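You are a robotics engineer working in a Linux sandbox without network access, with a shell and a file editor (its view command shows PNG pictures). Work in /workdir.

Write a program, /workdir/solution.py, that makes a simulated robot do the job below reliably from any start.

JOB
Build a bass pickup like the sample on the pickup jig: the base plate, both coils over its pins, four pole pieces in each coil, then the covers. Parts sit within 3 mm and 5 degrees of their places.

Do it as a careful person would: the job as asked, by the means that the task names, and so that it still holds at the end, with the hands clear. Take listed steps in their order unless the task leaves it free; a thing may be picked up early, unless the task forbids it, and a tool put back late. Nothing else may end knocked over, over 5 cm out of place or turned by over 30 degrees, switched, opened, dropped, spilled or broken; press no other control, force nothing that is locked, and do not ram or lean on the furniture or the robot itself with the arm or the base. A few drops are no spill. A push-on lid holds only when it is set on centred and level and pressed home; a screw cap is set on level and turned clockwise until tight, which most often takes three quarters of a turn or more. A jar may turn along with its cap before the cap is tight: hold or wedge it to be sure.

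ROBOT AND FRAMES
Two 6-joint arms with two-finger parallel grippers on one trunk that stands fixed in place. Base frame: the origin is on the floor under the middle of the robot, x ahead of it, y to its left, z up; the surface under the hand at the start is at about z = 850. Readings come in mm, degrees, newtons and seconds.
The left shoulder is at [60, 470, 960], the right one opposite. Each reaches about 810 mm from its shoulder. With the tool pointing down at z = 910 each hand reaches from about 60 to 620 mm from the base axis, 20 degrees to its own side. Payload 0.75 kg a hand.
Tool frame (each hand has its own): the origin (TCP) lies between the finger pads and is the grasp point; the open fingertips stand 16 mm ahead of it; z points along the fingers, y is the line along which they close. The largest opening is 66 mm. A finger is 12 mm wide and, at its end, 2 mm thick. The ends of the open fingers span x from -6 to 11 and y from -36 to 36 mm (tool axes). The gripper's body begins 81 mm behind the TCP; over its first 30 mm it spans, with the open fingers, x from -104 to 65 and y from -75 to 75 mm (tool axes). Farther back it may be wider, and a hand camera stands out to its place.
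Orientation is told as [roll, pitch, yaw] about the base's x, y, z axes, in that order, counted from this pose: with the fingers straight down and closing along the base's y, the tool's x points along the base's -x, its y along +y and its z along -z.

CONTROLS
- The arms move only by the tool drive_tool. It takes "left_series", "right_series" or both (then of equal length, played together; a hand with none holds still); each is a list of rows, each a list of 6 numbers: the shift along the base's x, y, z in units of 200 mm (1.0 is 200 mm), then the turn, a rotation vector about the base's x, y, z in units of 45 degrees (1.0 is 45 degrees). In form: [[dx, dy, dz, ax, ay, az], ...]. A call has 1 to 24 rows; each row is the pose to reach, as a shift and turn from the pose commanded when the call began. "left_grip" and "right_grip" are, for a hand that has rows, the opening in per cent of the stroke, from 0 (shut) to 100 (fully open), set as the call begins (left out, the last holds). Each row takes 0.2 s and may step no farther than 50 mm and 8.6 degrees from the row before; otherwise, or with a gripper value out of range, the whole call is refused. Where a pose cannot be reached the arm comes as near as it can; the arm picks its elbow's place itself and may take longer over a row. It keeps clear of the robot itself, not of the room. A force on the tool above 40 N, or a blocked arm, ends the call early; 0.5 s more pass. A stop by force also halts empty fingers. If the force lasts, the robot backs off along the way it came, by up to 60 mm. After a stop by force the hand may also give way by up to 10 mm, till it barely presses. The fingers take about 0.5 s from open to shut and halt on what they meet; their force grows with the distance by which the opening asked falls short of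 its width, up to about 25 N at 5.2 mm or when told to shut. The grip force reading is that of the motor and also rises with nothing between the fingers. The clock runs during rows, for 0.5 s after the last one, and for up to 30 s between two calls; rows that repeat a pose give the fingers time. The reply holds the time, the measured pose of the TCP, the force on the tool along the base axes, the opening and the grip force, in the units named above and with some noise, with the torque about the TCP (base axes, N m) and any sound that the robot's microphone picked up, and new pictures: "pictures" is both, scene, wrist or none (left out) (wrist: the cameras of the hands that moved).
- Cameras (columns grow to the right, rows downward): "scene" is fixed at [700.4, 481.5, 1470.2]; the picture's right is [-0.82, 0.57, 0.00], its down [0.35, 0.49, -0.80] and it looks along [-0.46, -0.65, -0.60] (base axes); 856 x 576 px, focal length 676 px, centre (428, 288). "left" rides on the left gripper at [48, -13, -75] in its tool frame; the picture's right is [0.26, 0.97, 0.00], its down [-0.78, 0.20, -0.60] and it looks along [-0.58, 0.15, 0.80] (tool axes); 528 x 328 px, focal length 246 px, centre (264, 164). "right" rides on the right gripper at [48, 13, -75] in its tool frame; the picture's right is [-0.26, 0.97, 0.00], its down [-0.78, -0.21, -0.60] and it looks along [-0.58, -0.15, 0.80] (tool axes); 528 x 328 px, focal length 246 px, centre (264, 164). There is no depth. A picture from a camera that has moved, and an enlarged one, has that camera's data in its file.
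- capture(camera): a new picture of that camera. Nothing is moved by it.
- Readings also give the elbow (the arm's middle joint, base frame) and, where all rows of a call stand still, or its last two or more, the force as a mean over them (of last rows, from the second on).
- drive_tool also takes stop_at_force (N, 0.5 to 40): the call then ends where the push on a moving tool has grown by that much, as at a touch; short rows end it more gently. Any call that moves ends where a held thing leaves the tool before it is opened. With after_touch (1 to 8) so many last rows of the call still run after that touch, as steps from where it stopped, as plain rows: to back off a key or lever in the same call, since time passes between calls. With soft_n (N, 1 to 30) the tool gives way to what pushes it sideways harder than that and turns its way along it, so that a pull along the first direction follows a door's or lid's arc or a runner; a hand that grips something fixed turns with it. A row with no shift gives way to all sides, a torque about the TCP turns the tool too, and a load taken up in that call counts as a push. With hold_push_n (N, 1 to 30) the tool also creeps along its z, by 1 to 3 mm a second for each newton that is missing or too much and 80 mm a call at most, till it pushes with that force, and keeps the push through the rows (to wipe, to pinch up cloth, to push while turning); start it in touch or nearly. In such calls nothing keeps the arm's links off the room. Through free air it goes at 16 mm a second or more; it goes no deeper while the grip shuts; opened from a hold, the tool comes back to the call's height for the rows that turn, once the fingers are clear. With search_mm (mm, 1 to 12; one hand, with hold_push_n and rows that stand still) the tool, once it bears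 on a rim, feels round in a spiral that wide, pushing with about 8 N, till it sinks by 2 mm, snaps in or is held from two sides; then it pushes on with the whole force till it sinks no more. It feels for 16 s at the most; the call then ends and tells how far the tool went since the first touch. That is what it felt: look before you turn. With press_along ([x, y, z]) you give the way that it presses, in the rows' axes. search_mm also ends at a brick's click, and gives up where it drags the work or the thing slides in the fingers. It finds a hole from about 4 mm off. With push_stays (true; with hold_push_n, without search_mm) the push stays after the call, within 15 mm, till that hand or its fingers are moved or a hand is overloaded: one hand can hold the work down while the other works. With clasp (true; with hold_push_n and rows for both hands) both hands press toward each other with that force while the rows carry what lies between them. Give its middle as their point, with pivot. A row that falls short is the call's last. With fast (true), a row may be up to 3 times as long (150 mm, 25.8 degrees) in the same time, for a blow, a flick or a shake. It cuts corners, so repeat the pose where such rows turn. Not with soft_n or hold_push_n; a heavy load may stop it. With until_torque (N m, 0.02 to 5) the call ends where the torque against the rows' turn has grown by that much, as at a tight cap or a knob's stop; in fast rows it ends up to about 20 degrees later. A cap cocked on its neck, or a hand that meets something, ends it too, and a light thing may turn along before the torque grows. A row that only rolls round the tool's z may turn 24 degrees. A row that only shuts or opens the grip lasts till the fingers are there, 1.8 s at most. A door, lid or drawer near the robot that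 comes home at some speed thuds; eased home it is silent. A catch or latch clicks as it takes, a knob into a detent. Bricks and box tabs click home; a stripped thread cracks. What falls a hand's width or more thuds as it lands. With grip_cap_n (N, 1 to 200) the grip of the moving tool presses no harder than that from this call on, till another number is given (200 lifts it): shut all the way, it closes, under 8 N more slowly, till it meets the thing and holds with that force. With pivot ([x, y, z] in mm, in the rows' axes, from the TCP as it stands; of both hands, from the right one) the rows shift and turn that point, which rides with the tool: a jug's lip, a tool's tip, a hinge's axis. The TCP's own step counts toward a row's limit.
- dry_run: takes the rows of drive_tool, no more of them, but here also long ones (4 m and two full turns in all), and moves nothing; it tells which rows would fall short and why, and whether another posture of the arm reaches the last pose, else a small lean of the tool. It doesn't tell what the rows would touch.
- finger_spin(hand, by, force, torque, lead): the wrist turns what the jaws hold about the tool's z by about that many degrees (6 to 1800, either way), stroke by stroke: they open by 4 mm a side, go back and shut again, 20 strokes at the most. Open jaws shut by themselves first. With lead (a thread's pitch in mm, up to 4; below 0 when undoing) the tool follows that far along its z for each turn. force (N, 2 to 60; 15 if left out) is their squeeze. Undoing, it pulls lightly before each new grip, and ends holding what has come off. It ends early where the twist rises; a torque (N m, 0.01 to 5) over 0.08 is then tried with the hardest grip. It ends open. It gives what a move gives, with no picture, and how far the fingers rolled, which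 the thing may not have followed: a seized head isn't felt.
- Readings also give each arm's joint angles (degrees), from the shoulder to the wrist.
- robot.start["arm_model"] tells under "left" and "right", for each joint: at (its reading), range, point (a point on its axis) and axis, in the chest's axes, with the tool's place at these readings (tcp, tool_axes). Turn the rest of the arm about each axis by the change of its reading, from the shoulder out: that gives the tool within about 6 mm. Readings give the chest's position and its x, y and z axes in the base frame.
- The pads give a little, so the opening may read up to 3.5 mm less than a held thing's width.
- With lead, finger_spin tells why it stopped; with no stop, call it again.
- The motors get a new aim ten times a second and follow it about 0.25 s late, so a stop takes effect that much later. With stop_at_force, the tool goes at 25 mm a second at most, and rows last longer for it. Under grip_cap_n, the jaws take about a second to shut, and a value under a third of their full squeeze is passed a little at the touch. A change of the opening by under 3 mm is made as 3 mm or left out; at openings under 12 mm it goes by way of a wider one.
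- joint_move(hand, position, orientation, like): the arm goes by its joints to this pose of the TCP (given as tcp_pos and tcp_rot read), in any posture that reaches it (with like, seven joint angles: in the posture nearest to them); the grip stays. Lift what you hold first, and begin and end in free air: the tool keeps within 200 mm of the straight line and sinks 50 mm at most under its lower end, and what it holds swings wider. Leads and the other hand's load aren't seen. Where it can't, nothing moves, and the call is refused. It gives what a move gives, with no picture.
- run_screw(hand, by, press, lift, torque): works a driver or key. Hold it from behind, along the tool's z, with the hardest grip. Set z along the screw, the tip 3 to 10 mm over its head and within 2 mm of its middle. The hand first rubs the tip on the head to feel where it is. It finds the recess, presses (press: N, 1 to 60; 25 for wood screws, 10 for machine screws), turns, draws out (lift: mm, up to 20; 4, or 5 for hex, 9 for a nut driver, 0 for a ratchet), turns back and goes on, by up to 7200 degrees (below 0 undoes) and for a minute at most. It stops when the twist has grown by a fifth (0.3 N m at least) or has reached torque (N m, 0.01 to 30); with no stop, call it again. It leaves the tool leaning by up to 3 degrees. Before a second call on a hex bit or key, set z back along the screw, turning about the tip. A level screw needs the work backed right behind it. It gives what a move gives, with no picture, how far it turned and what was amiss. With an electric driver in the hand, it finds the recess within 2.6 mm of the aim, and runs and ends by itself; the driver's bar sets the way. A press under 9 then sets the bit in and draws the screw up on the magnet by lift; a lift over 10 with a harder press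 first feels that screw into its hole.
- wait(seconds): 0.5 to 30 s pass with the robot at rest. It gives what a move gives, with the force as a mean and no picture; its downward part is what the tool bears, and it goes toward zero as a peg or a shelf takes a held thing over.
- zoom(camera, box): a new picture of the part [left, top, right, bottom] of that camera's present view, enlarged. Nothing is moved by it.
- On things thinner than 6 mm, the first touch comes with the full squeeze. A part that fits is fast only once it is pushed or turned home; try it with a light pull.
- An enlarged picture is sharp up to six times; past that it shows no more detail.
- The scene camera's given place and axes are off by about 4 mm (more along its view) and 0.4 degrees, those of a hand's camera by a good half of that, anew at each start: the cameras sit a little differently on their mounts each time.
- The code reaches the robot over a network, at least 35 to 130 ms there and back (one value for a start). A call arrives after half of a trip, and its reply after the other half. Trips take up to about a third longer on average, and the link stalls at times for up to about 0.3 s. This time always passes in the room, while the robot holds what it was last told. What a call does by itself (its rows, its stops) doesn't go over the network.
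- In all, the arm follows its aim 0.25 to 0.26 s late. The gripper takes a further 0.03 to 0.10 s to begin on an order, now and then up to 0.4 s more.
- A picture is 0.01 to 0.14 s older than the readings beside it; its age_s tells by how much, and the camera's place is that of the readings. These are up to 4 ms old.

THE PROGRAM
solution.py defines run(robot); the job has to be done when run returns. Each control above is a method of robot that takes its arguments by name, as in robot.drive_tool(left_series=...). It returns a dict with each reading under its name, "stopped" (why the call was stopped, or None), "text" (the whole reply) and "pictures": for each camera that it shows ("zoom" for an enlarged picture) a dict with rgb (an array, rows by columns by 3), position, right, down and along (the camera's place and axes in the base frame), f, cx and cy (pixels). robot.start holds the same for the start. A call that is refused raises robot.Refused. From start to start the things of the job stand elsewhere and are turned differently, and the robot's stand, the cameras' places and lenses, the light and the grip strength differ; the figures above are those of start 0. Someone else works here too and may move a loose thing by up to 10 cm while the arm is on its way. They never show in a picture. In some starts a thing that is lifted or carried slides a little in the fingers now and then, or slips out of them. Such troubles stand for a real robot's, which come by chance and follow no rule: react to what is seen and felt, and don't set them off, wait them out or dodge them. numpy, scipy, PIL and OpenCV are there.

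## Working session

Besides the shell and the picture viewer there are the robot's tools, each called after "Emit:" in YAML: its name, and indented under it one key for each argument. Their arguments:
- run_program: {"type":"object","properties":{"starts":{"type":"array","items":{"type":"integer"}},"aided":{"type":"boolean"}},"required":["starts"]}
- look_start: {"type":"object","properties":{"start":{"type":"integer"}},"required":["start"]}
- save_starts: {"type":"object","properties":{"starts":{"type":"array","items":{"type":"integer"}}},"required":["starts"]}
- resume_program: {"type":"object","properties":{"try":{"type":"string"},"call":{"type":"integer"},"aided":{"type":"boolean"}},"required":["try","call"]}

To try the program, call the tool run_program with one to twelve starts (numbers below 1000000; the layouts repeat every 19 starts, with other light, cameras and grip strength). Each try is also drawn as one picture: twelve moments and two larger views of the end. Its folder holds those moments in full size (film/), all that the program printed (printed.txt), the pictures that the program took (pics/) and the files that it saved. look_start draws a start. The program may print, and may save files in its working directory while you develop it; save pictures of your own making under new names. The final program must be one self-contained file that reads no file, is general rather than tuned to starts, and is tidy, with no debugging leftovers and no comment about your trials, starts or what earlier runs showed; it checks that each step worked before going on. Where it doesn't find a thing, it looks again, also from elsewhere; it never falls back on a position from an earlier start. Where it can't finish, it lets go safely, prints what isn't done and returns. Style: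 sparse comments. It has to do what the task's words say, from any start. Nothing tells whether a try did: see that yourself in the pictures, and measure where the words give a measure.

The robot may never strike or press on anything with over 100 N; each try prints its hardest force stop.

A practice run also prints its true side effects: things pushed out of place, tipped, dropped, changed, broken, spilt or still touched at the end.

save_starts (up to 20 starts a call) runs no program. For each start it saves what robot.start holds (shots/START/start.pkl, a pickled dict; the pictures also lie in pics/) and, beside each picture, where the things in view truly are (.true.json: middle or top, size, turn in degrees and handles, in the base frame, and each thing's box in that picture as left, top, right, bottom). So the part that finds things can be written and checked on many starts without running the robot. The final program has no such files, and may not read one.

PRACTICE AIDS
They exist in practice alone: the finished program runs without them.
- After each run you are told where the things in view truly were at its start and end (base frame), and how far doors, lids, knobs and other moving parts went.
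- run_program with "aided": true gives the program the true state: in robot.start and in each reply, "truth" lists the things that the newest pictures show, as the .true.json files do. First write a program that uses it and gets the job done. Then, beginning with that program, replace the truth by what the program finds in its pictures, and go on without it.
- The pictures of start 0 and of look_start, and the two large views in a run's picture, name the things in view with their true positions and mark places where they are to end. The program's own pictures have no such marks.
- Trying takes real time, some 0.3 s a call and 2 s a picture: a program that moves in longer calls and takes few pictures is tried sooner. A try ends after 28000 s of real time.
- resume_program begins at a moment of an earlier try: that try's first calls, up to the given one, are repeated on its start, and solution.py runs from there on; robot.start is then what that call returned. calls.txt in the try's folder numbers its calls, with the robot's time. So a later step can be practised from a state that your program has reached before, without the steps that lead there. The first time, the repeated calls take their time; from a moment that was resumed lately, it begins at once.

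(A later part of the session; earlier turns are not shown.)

```bash
cd /workdir; ls runs | tail -30; ls w; cat w/t6.py; cat w/t3.py; cat w/st.py w/lib.py w/replay.py; cat runs/009_start0/printed.txt; head -120 runs/009_start0/trace.txt
```

```text
002_start8
003_start0
003_start3
004_start10
004_start12
004_start4
004_start6
004_start7
005_start0
005_start9
006_start0
007_start0
007_start9
008_start0
008_start1
008_start12
008_start2
008_start3
008_start4
008_start5
008_start6
008_start7
008_start8
009_start0
009_start9
003_start0.png
003_start3.png
build.sh
cal1.pkl
cal1.py
cal2.pkl
cal2.py
cal3.py
dim_coil.png
dim_cover.png
dim_holder.png
dim_jig.png
dim_plate.png
dims.py
explib.py
fing.py
fr.py
fr2.py
fr3.py
fr4.py
inhand.pkl
kin.py
lag.py
lib.py
m.png
m0.png
m1.png
m2.png
mont.py
o1.txt
o2.txt
plot.py
replay.py
st.py
sv.py
sv2.py
sv3.py
t1.py
t10.py
t11.py
t2.py
t3.py
t4.py
t5.py
t6.py
t7.py
t8.py
t9.py
util.py
v.py
vis0.py
from lib import *
from st import truth
import pickle,time
NM={'base plate':'plate','pickup coil':'coil','pickup cover':'cover','pole piece holder':'holder','sample pickup':'sample','pole piece':'pole','plate rest':'rest'}
class R: pass
for s in map(int,sys.argv[1:]):
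    r=R(); r.start=pickle.load(open(f'../shots/{s}/start.pkl','rb')); j=Job(r); w=j.world; t0=time.time()
    for t in truth(s):
        if t['name'] not in NM: continue
        k=NM[t['name']]; c=t['centre']; T=flat(c[0],c[1],863 if k=='plate' else 858 if k=='pole' and c[2]>862 else 850,t['yaw']*DEG)
        if k=='pole' and c[2]<856: T=flat(c[0],c[1],854,135*DEG)@pose(turn([0,np.pi/2,0]))@pose(p=-9.5*UP)
        w.add(Thing(k,T),RESTING)
        if k=='sample': jig=w.add(Thing('jig',flat(c[0]-128,c[1],850,np.pi/2)),RESTING)
    frame=flat(*jig.T[:2,3],TABLE,yaw_of(jig.T)); corners=np.vstack([apply(inv(frame)@t.T,t.shape.corners) for t in w.things]); j.table=frame,corners.min(0)-8,corners.max(0)+8
    o=[]
    def fill(goal):
        for _ in range(3):
            th=min([t for t in w.of_kind(goal.kind) if not t.placed],key=lambda t:norm(t.T[:3,3]-goal.T[:3,3]))
            c,_,arm,stop=j.route(th,goal)
            if not np.isfinite(c): o.append('FAIL %s %s'%(th.kind,th.T[:3,3])); break
            g=j.plan(arm,th,stop); o.append('%s%d/%.0f%s%s'%(arm.side[0],round(np.arccos(-g[1][2,2])/DEG),g[0],'t' if g[3]<GRIPS[th.kind][0]+7 else '','' if stop is goal else '>(%d,%d)'%tuple(stop.T[:2,3])))
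            th.T=stop.T
            if stop is goal: break
        th.T=goal.T; th.placed=True; return th
    plate=fill(Goal('plate',flat(0,0,20),jig)); o.append('|')
    coils=[fill(Goal('coil',flat(30*s_,-17*s_,3),plate)) for s_ in SIDES]; o.append('|')
    for coil,x in itertools.product(coils,BORES): fill(Goal('pole',flat(x,0,0),coil))
    o.append('|')
    for coil in coils: fill(Goal('cover',np.eye(4),coil))
    print(s,'%.0fs'%(time.time()-t0),*o)
from lib import *
from st import truth
from util import load
import time,glob
NM={'plate':'base plate','coil':'pickup coil','cover':'pickup cover','holder':'pole piece holder','jig':'sample pickup','sample':'sample pickup','pole':'pole piece','rest':'plate rest'}
class R:
    def __init__(s,run):
        s.F=[load(f[:-5]) for f in sorted(glob.glob(f'/workdir/runs/{run}/pics/0[01]*.json')) if 'true' not in f and '/000' not in f]
        s.start={'pictures':{'scene':s.F[0]}}
    def capture(s,camera): return {'pictures':{'scene':s.F[0]}}
    def zoom(s,camera,box):
        p=s.F[0]; c=[(p['cx']-box[0])*3,(p['cy']-box[1])*3]
        z=min(s.F[1:],key=lambda z:abs(z['cx']-c[0])+abs(z['cy']-c[1]))
        if abs(z['cx']-c[0])+abs(z['cy']-c[1])>20:
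            z=dict(p,rgb=cv2.resize(p['rgb'][box[1]:box[3],box[0]:box[2]],None,fx=3,fy=3,interpolation=cv2.INTER_CUBIC),f=3*p['f'],cx=c[0],cy=c[1])
        return {'pictures':{'zoom':z}}
def show(w,pic,tr,k):
    o=[]
    for th in w.of_kind(k):
        d=min((np.array(t['centre'][:2])-[128*(k=='jig'),0]-th.middle[:2] for t in tr if t['name']==NM[k]),key=norm)
        o.append('%s%.2f%s'%('' if norm(d)<16 else '(FALSE %d,%d,%d)'%tuple(th.middle),th.merit,'' if abs(th.T[2,2])>.99 else 'L'))
    return k+' '+' '.join(o)
if __name__=='__main__':
  for s in map(int,sys.argv[1:]):
    r=R(f'008_start{s}'); w=World(); sc=Scene(r,w); t0=time.time(); pic=sc.panorama(BENCH); tr=truth(s); o=[]
    for k in list(COUNTS)[:-1]: detect(w,pic,k,least=0.3); o.append(show(w,pic,tr,k))
    t1=time.time(); COUNTS['pole']=12; detect(w,pic,'pole',least=0.0); t2=time.time()
    print(s,'%.0f %.0f'%(t1-t0,t2-t1),*o,'\n   ',show(w,pic,tr,'pole'))
    for t in w.of_kind('pole'):
        if t.merit<0.33 or min(norm(np.array(x['centre'][:2])-t.middle[:2]) for x in tr if x['name']=='pole piece')>16: w.remove(t)
    if 1:
        COUNTS['pole']=11; detect(w,pic,'pole',lying=True,least=0.0); print('    %.0f'%(time.time()-t2),show(w,pic,tr,'pole'))
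    COUNTS['pole']=8
from util import *
import glob,re
def stitched(run):
    F=sorted(f[:-5] for f in glob.glob(f'/workdir/runs/{run}/pics/0[01]*.json') if 'true' not in f and '/000' not in f)
    p=load(F[0]); K=3; H,W=p['rgb'].shape[:2]
    big=cv2.resize(p['rgb'],None,fx=K,fy=K,interpolation=cv2.INTER_CUBIC)
    for f in F[1:]:
        z=load(f); s=K*p['f']/z['f']
        A=np.array([[s,0,K*p['cx']-.5-s*(z['cx']-.5)],[0,s,K*p['cy']-.5-s*(z['cy']-.5)]])
        cv2.warpAffine(z['rgb'],A,(W*K,H*K),big,cv2.INTER_CUBIC,cv2.BORDER_TRANSPARENT)
    return dict(p,rgb=big,f=K*p['f'],cx=K*p['cx'],cy=K*p['cy'])
def truth(s): 
    T={}
    for c in ('scene','left','right'):
        for t in json.load(open(f'/workdir/shots/{s}/pics/000_{c}.true.json'))['things']: T[(t['name'],tuple(np.round(t['centre']).astype(int)))]=t
    return list(T.values())
if __name__=='__main__':
    ims=[]
    for s in (0,1,3,4,5,7,8,12):
        p=stitched(f'008_start{s}')
        for t in [t for t in truth(s) if t['name']=='pole piece']:
            u,v=proj(p,t['centre']).astype(int); ims.append(cv2.resize(cv2.getRectSubPix(p['rgb'][:,:,::-1].copy(),(100,100),(int(u),int(v))),None,fx=1.6,fy=1.6,interpolation=cv2.INTER_CUBIC))
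        t=[t for t in truth(s) if t['name']=='sample pickup'][0];u,v=proj(p,t['centre']).astype(int); ims.append(cv2.resize(cv2.getRectSubPix(p['rgb'][:,:,::-1].copy(),(560,560),(int(u),int(v))),(160,160),interpolation=cv2.INTER_AREA))
    mont(ims,'m0.png',9)
import glob,sys
for f in sorted(glob.glob('/workdir/src/[a-y]_*.py')): exec(compile(open(f).read(),f,'exec'))
np.set_printoptions(precision=2,suppress=True,linewidth=200)
def campose(p):
    u,_,vt=np.linalg.svd(np.stack([p['right'],p['down'],p['along']],1)); return pose(u@vt,p['position'])
import pickle,glob,cv2,numpy as np,os,sys
class End(BaseException): pass
class Replay:
    class Refused(Exception): pass
    def __init__(s,run):
        s.L=pickle.load(open(f'/workdir/runs/{run}/log.pkl','rb')); s.i=0; d=f'/workdir/runs/{run}/pics'
        s.F=sorted((f for f in glob.glob(d+'/*.png') if not os.path.basename(f).startswith('000_')),key=lambda f:int(os.path.basename(f).split('_')[0]))
        s.start=dict(s.L[0][2]); s.start['pictures']={k:dict(v,rgb=cv2.imread(f'{d}/000_{k}.png')[:,:,::-1].copy()) for k,v in s.start['cams'].items()}
    def __getattr__(s,name):
        def call(**kw):
            s.i+=1
            if s.i>=len(s.L): raise End()
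            n,k,r=s.L[s.i]
            if n!=name: print('diverged at',s.i,n,name); raise End()
            if 'refused' in r: raise s.Refused(r['refused'])
            r=dict(r,text=''); r['pictures']={c:dict(v,rgb=cv2.imread(s.F.pop(0))[:,:,::-1].copy()) for c,v in r['cams'].items()}
            return r
        return call
def program(run):
    src=open(f'/workdir/runs/{run}/solution.py').read().split('# ======== development')[0]; G={'__name__':'prog'}; exec(compile(src,'prog','exec'),G); return G
Trying again: the pole does not go home
Not finished: the pole does not go home
[1 2s]       move r [ 250.  -469.9 1069.9] miss [-1.7  0.2  3.5] F [2.4, 0.3, 3.5] w 66.0
[2 3s]       move r [ 250.  -469.9 1069.9] miss [-0.6  0.3  0.5] F [0.1, -0.1, 0.9] w 66.0
[3 5s]       move l [ 250.   470.1 1069.9] miss [-1.9  1.4  3.8] F [2.6, -0.1, 3.0] w 66.0
[4 6s]       move l [ 250.   470.1 1069.9] miss [-0.5  0.2  0.6] F [-0.2, 0.1, 2.1] w 66.0
[13 6s] known jig [ 379.3 -255.8  850. ] yaw 90.0 tilt 0.0 0.56
[13 6s] known sample [ 505.  -253.9  850.2] yaw -90.1 tilt 0.1 0.46
[13 6s] known holder [470.1 -39.5 849.9] yaw 90.0 tilt 0.0 0.70
[13 6s] known plate [352.5 -45.2 862.9] yaw 97.2 tilt 0.1 0.61
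[13 6s] known rest [356.7 -37.1 850.1] yaw 96.7 tilt 0.1 0.57
[13 6s] known cover [ 531.1 -461.1  850. ] yaw 12.7 tilt 0.0 0.68
[13 6s] known cover [ 452.9 -549.   850. ] yaw 22.2 tilt 0.0 0.67
[13 6s] known coil [ 444.7 -434.8  850. ] yaw 153.5 tilt 0.0 0.67
[13 6s] known coil [ 298.6 -288.6  850. ] yaw 55.3 tilt 0.0 0.64
[13 6s] known pole [493.7  91.9 850. ] yaw -0.0 tilt 0.0 0.58
[13 6s] known pole [487.5 121.4 850. ] yaw -0.0 tilt 0.0 0.57
[13 6s] known pole [449.4 130.  850. ] yaw -0.0 tilt 0.0 0.56
[13 6s] known pole [314.3  74.  850. ] yaw -0.0 tilt 0.0 0.55
[13 6s] known pole [413.8 110.1 850. ] yaw -0.0 tilt 0.0 0.55
[13 6s] known pole [490.1 -99.5 857.9] yaw 90.0 tilt 0.0 0.54
[13 6s] known pole [450.  -99.6 857.9] yaw 90.0 tilt 0.0 0.53
[13 6s] known pole [417.  -47.6 850. ] yaw -0.0 tilt 0.0 0.52
[14 22s]       move l [333.7 -23.8 960.2] miss [-2.2 -1.9 -3.6] F [-4.4, 7.9, -2.9] w 66.0
[15 23s]       move l [333.7 -23.8 960.2] miss [ 0.1 -0.7 -5. ] F [6.6, -12.0, 1.5] w 66.0
[16 24s]     grip l 66.0 -> 66.0
[18 25s] fingers left True q 0.72 [ 41.08 -14.08 -92.41]
[20 26s]    match plate q 0.61 n 160 chi 1 [-3.6 -6.3  1.8] [-0.6  1.3  1.4]
[20 26s]    match holder q 0.68 n 122 chi 3 [-0.1 -0.1  1.5] [-0.8 -0.  -0. ]
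[20 26s]    match rest q 0.33 n 65 chi 0 [-0.1  0.1 -0. ] [-0.   0.   0.1]
[21 28s]       move l [359.    0.3 946.5] miss [ 1.   0.4 -3.3] F [-5.2, 8.1, -2.8] w 66.0
[22 29s]       move l [359.    0.3 946.5] miss [ 0.6  0.4 -6.1] F [8.3, -11.9, 2.9] w 66.0
[24 30s]    match plate q 0.62 n 157 chi 1 [ 0.2  0.4 -0.5] [-0.2 -0.  -0.1]
[24 30s]    match holder q 0.70 n 79 chi 0 [ 0.  -0.1  0.2] [-0.1 -0.  -0. ]
[24 30s]    match rest q 0.06 n 56 chi 0 [-0.  0. -0.] [ 0.  0. -0.]
[25 34s]       move l [328.3 -63.6 944. ] miss [ 0.4  0.7 -7. ] F [6.8, -11.5, 1.8] w 66.0
[26 34s]       move l [328.3 -63.6 944. ] miss [-0.7  0.  -7.1] F [6.5, -11.6, 1.2] w 66.0
[28 36s]    match plate q 0.62 n 126 chi 0 [-0.4 -0.2  0.2] [ 0.1  0.1 -0. ]
[28 36s]    match holder q 0.68 n 170 chi 1 [0.1 0.  0.4] [-0.2 -0.1  0. ]
[28 36s]    match rest q 0.10 n 55 chi 0 [ 0.1 -0.1  0.1] [ 0. -0. -0.]
[28 36s] calibrated left off [-0.01 -0.06  0.14 -1.01  1.73  1.31] sag [-0.03  0.08  0.09] mount [ 0.22 -0.   -0.17] [-0.06  0.02  0.03]
[29 38s]       move l [ 250.   470.1 1069.9] miss [-1.9 -0.   3.2] F [4.1, -0.2, 1.8] w 66.0
[30 39s]       move l [ 250.   470.1 1069.9] miss [-0.1  0.2 -0.4] F [-1.9, 0.9, -1.3] w 66.0
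[31 41s]       move r [ 356.5 -259.5  948.3] miss [-1.1  0.5 -0.4] F [-4.3, -2.3, -0.2] w 66.0
[32 42s]       move r [ 356.5 -259.5  948.3] miss [ 0.4 -0.9  1. ] F [5.5, 3.8, 1.7] w 66.0
[33 42s]     grip r 66.0 -> 66.0
[35 43s] fingers right True q 0.69 [ 44.45  13.43 -92.51]
[37 45s]    match jig q 0.61 n 226 chi 2 [  1.  -11.9  -0.3] [-0.9  0.8  0.7]
[37 45s]    match coil q 0.48 n 18 chi 6 [-1.2 -0.2 -0.2] [ 0.1 -0.1  0.1]
[38 47s]       move r [ 369.4 -209.3  935. ] miss [ 0.4  0.1 -1.3] F [-4.4, -3.9, -0.5] w 66.0
[39 48s]       move r [ 369.4 -209.3  935. ] miss [-0.5  0.9 -1.2] F [2.4, 2.5, -1.6] w 66.0
[41 49s]    match jig q 0.63 n 187 chi 5 [-0.8  0.1  2. ] [ 0.2  0.6 -0.2]
[41 49s]    match coil q 0.58 n 150 chi 6 [-1.  -0.2  0.1] [0.2 0.  0.1]
[42 53s]       move r [ 384.5 -294.   935. ] miss [0.3 0.1 0.7] F [4.9, 2.2, 0.2] w 66.0
[43 54s]       move r [ 384.5 -294.   935. ] miss [ 0.4 -0.3  0.7] F [-3.6, -2.4, -1.6] w 66.0
[45 55s]    match jig q 0.60 n 219 chi 1 [0.5 0.5 0.1] [ 0.2 -0.1  0. ]
[45 55s]    match coil q 0.63 n 61 chi 3 [-0.6 -0.2 -0.4] [-0.1 -0.   0. ]
[45 55s] calibrated right off [-0.06 -0.92  0.77  1.09 -0.42  0.05] sag [ 0.35  0.06 -0.  ] mount [ 0.35  0.   -0.  ] [-0.06  0.21  0.  ]
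[45 55s] ROUTE plate [354.1 -39.  863. ] yaw 97.3 tilt 0.1 cost 1.8 right goal [ 381. -249.  870.]
[46 56s]       move r [340.3 -65.  912. ] miss [-2.5  1.  -1.4] F [-3.1, -4.9, -0.5] w 66.0
[47 57s]       move r [340.3 -65.  902.1] miss [-1.7  0.3 -1.6] F [-0.5, 0.7, 1.9] w 66.0
[48 58s]     grip r 46.0 -> 46.1
[50 59s]    match plate q 0.63 n 115 chi 5 [-1.5 -0.2 -1.3] [0.3 0.4 0. ]
[51 60s]       move r [342.4 -63.9 875. ] miss [-1.4  1.2 -0.7] F [0.4, 0.5, 1.8] w 46.1
[53 62s]    match plate q 0.60 n 110 chi 1 [-0.1 -0.2 -0. ] [ 0.2  0.  -0. ]
[54 63s]       move r [342.6 -63.8 868.1] miss [-0.1 -0.3 -0.4] F [-0.2, 0.4, 2.5] w 46.1
[55 64s]       move r [342.6 -63.8 863.2] miss [-0.2  0.1 -0.5] F [0.0, 0.5, 2.1] w 46.1
[56 64s]     grip r 0 -> 33.4
[57 65s]       move r [342.3 -63.8 862.9] miss [-0.1 -0.2 -0.4] F [-1.1, -1.6, -3.3] w 33.4
[58 66s]       move r [342.3 -63.8 874.3] miss [-1.  -1.4 -6.8] F [1.1, 1.4, -5.1] w 33.4
[59 67s]       move r [342.3 -63.8 888.3] miss [-0.8 -1.  -7.3] F [0.7, 1.9, -5.8] w 33.4
[59 67s] picked [ 24.  -17.   -0.7] yaw 0.0 tilt 0.1
[60 68s]       move r [341.5 -64.8 913.1] miss [-0.3 -0.7 -6.4] F [0.6, 0.6, -4.6] w 33.4
[61 70s]       move r [ 366.9 -271.9  912. ] miss [-0.6  0.3 -0.9] F [4.4, 3.3, -1.8] w 33.4
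[62 71s]       move r [ 366.9 -271.9  894.6] miss [-1.   0.6  0.5] F [-0.2, 0.1, 0.9] w 33.4
[64 72s]    in hand q 0.52 [ 23.9 -16.8  -0.3] yaw 0.3 tilt 0.1 change [-0.1  0.2  0.4]
[64 72s]    match jig q 0.66 n 66 chi 1 [ 0.3 -0.1  0.4] [-0.1 -0.   0. ]
[64 72s]    match coil q 0.67 n 107 chi 1 [-0.1  0.1 -0.3] [-0.1 -0.1 -0. ]
[65 73s]       move r [ 367.3 -271.5  886. ] miss [ 0.1 -0.3  0. ] F [0.8, 0.7, 0.9] w 33.4
[66 74s]       move r [ 367.3 -271.5  882.5] miss [-0.1 -0.7 -0. ] F [1.0, 0.0, 0.4] w 33.4
[67 75s]       move r [ 367.3 -271.5  882.5] miss [-1.  -0.7 -1.6] F [5.4, 2.8, -2.6] w 33.4
[69 76s]    in hand q 0.57 [ 25.2 -17.4   1.5] yaw 0.1 tilt 0.5 change [ 1.3 -0.6  1.7]
[69 76s]    match jig q 0.67 n 62 chi 3 [-0.1 -0.4 -0. ] [ 0.   0.1 -0.1]
[69 76s]    match coil q 0.68 n 94 chi 1 [-0.  -0.  -0.3] [-0.1 -0.1  0. ]
[70 77s]       move r [ 366.6 -272.9  882.8] miss [-0.1  0.1  0.6] F [-0.1, -0.1, -4.5] w 33.4
[71 78s]       move r [ 366.6 -272.9  877.8] miss [-0.  -0.1 -0. ] F [-0.3, 0.1, 0.7] w 33.4
[72 79s]       move r [ 366.6 -272.9  870.3] miss [-0.  -0.3  5.2] F [-4.9, -2.3, 12.4] w 33.6
[73 80s]       move r [ 366.5 -273.2  876.1] miss [ 0.   0.5 -0.5] F [0.3, 0.6, -3.8] w 33.4
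[74 81s]       move r [ 366.5 -273.2  890.8] miss [-0.1  0.  -1.2] F [0.6, 0.0, -4.8] w 33.4
[76 82s]    in hand q 0.56 [ 25.2 -17.7   0.7] yaw 0.0 tilt 1.2 change [-0.  -0.3 -0.8]
[76 82s]    match jig q 0.65 n 67 chi 0 [-0.1  0.1  0.1] [-0.  0. -0.]
[76 82s]    match coil q 0.68 n 106 chi 1 [-0.2  0.  -0.1] [-0.1 -0.   0. ]
[77 83s]       move r [ 366.3 -272.8  887. ] miss [-0.  -0.4  0.8] F [-3.6, -2.8, -1.4] w 33.4
[78 84s]       move r [ 366.3 -272.8  883.5] miss [ 0.1 -0.1 -0.1] F [0.6, 1.2, 0.8] w 33.4
[80 85s]    in hand q 0.59 [ 25.1 -17.6   0.4] yaw 0.0 tilt 1.5 change [-0.1  0.1 -0.3]
[80 85s]    match jig q 0.66 n 65 chi 0 [-0.  -0.1  0. ] [ 0.  0. -0.]
[80 85s]    match coil q 0.68 n 96 chi 0 [-0.  -0.  -0.1] [-0.1 -0.  -0. ]
[81 87s]       move r [ 366.4 -272.7  881.7] miss [-0.1  0.2 -0.1] F [-3.8, -3.2, -2.3] w 33.4
[82 87s]       move r [ 366.4 -272.7  876.7] miss [ 0.3 -0.3  0.4] F [0.1, 0.2, 0.3] w 33.4
[83 88s]       move r [ 366.4 -272.7  869.2] miss [1.4 0.3 6. ] F [-2.6, -2.0, 16.8] w 33.4
[84 89s]       move r [ 367.8 -272.4  875.8] miss [-1.   0.7 -1.6] F [0.8, 1.1, -4.2] w 33.4
[85 90s]       move r [ 367.8 -272.4  889.7] miss [-0.1  1.1 -1.3] F [0.8, 0.8, -3.7] w 33.4
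[87 91s]    in hand q 0.56 [ 25.  -17.7   0.1] yaw 0.1 tilt 2.0 change [-0.  -0.  -0.3]
[87 91s]    match jig q 0.61 n 70 chi 1 [-0.1  0.2  0.1] [ 0.  0. -0.]
[87 91s]    match coil q 0.68 n 103 chi 1 [-0.1  0.1  0. ] [-0.  0. -0.]
[88 93s]       move r [ 366.4 -272.6  886.4] miss [-0.6  0.4 -0.4] F [0.5, -0.8, 0.3] w 33.4
[89 94s]       move r [ 366.4 -272.6  882.9] miss [-0.3  0.5 -0. ] F [0.3, 0.3, 0.6] w 33.4
[90 94s]       move r [ 366.4 -272.6  882.9] miss [-0.3  0.5 -0.2] F [5.1, 3.4, -2.5] w 33.4
[92 96s]    in hand q 0.57 [ 24.9 -17.6  -0. ] yaw 0.1 tilt 2.4 change [-0.1  0.  -0.1]
[92 96s]    match jig q 0.66 n 64 chi 1 [ 0.1 -0.2  0. ] [0. 0. 0.]
[92 96s]    match coil q 0.69 n 99 chi 0 [-0.  -0.  -0.1] [-0. -0.  0.]
[93 97s]       move r [ 366.4 -272.5  881.3] miss [-1.   0.5  0.2] F [-3.4, -2.5, 0.0] w 33.4
[94 98s]       move r [ 366.4 -272.5  881.3] miss [-0.9  0.7  0.2] F [-3.4, -2.3, -1.1] w 33.4
[95 98s]       move r [ 366.4 -272.5  881.3] miss [-0.8  0.7  0.2] F [-2.9, -1.8, -1.5] w 33.4
[96 99s]       move r [ 366.4 -272.5  881.3] miss [-0.6  0.8  0.2] F [-2.9, -1.6, -1.3] w 33.4
[97 100s]       move r [ 366.4 -272.5  876.3] miss [-0.3  0.7  0.1] F [1.0, 0.8, 0.7] w 33.4
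[98 101s]       move r [ 366.4 -272.5  868.8] miss [0.6 1.  0.9] F [0.5, -0.1, 2.3] w 33.4
[99 102s]       move r [ 366.9 -271.5  869.4] miss [0.4 0.3 0. ] F [1.3, 0.1, 0.1] w 33.4
[100 103s]     grip r 41.0 -> 41.3
[101 104s]       move r [ 367.4 -271.1  870. ] miss [-0.1  0.4  0.6] F [0.6, 1.1, -4.2] w 41.3
[102 105s]       move r [ 367.4 -271.1  881.4] miss [0.2 0.4 1.3] F [1.3, -0.5, -4.1] w 41.3
[103 106s]       move r [ 367.4 -271.1  893.4] miss [0.4 0.5 0.9] F [0.7, -0.2, -3.6] w 41.3
```

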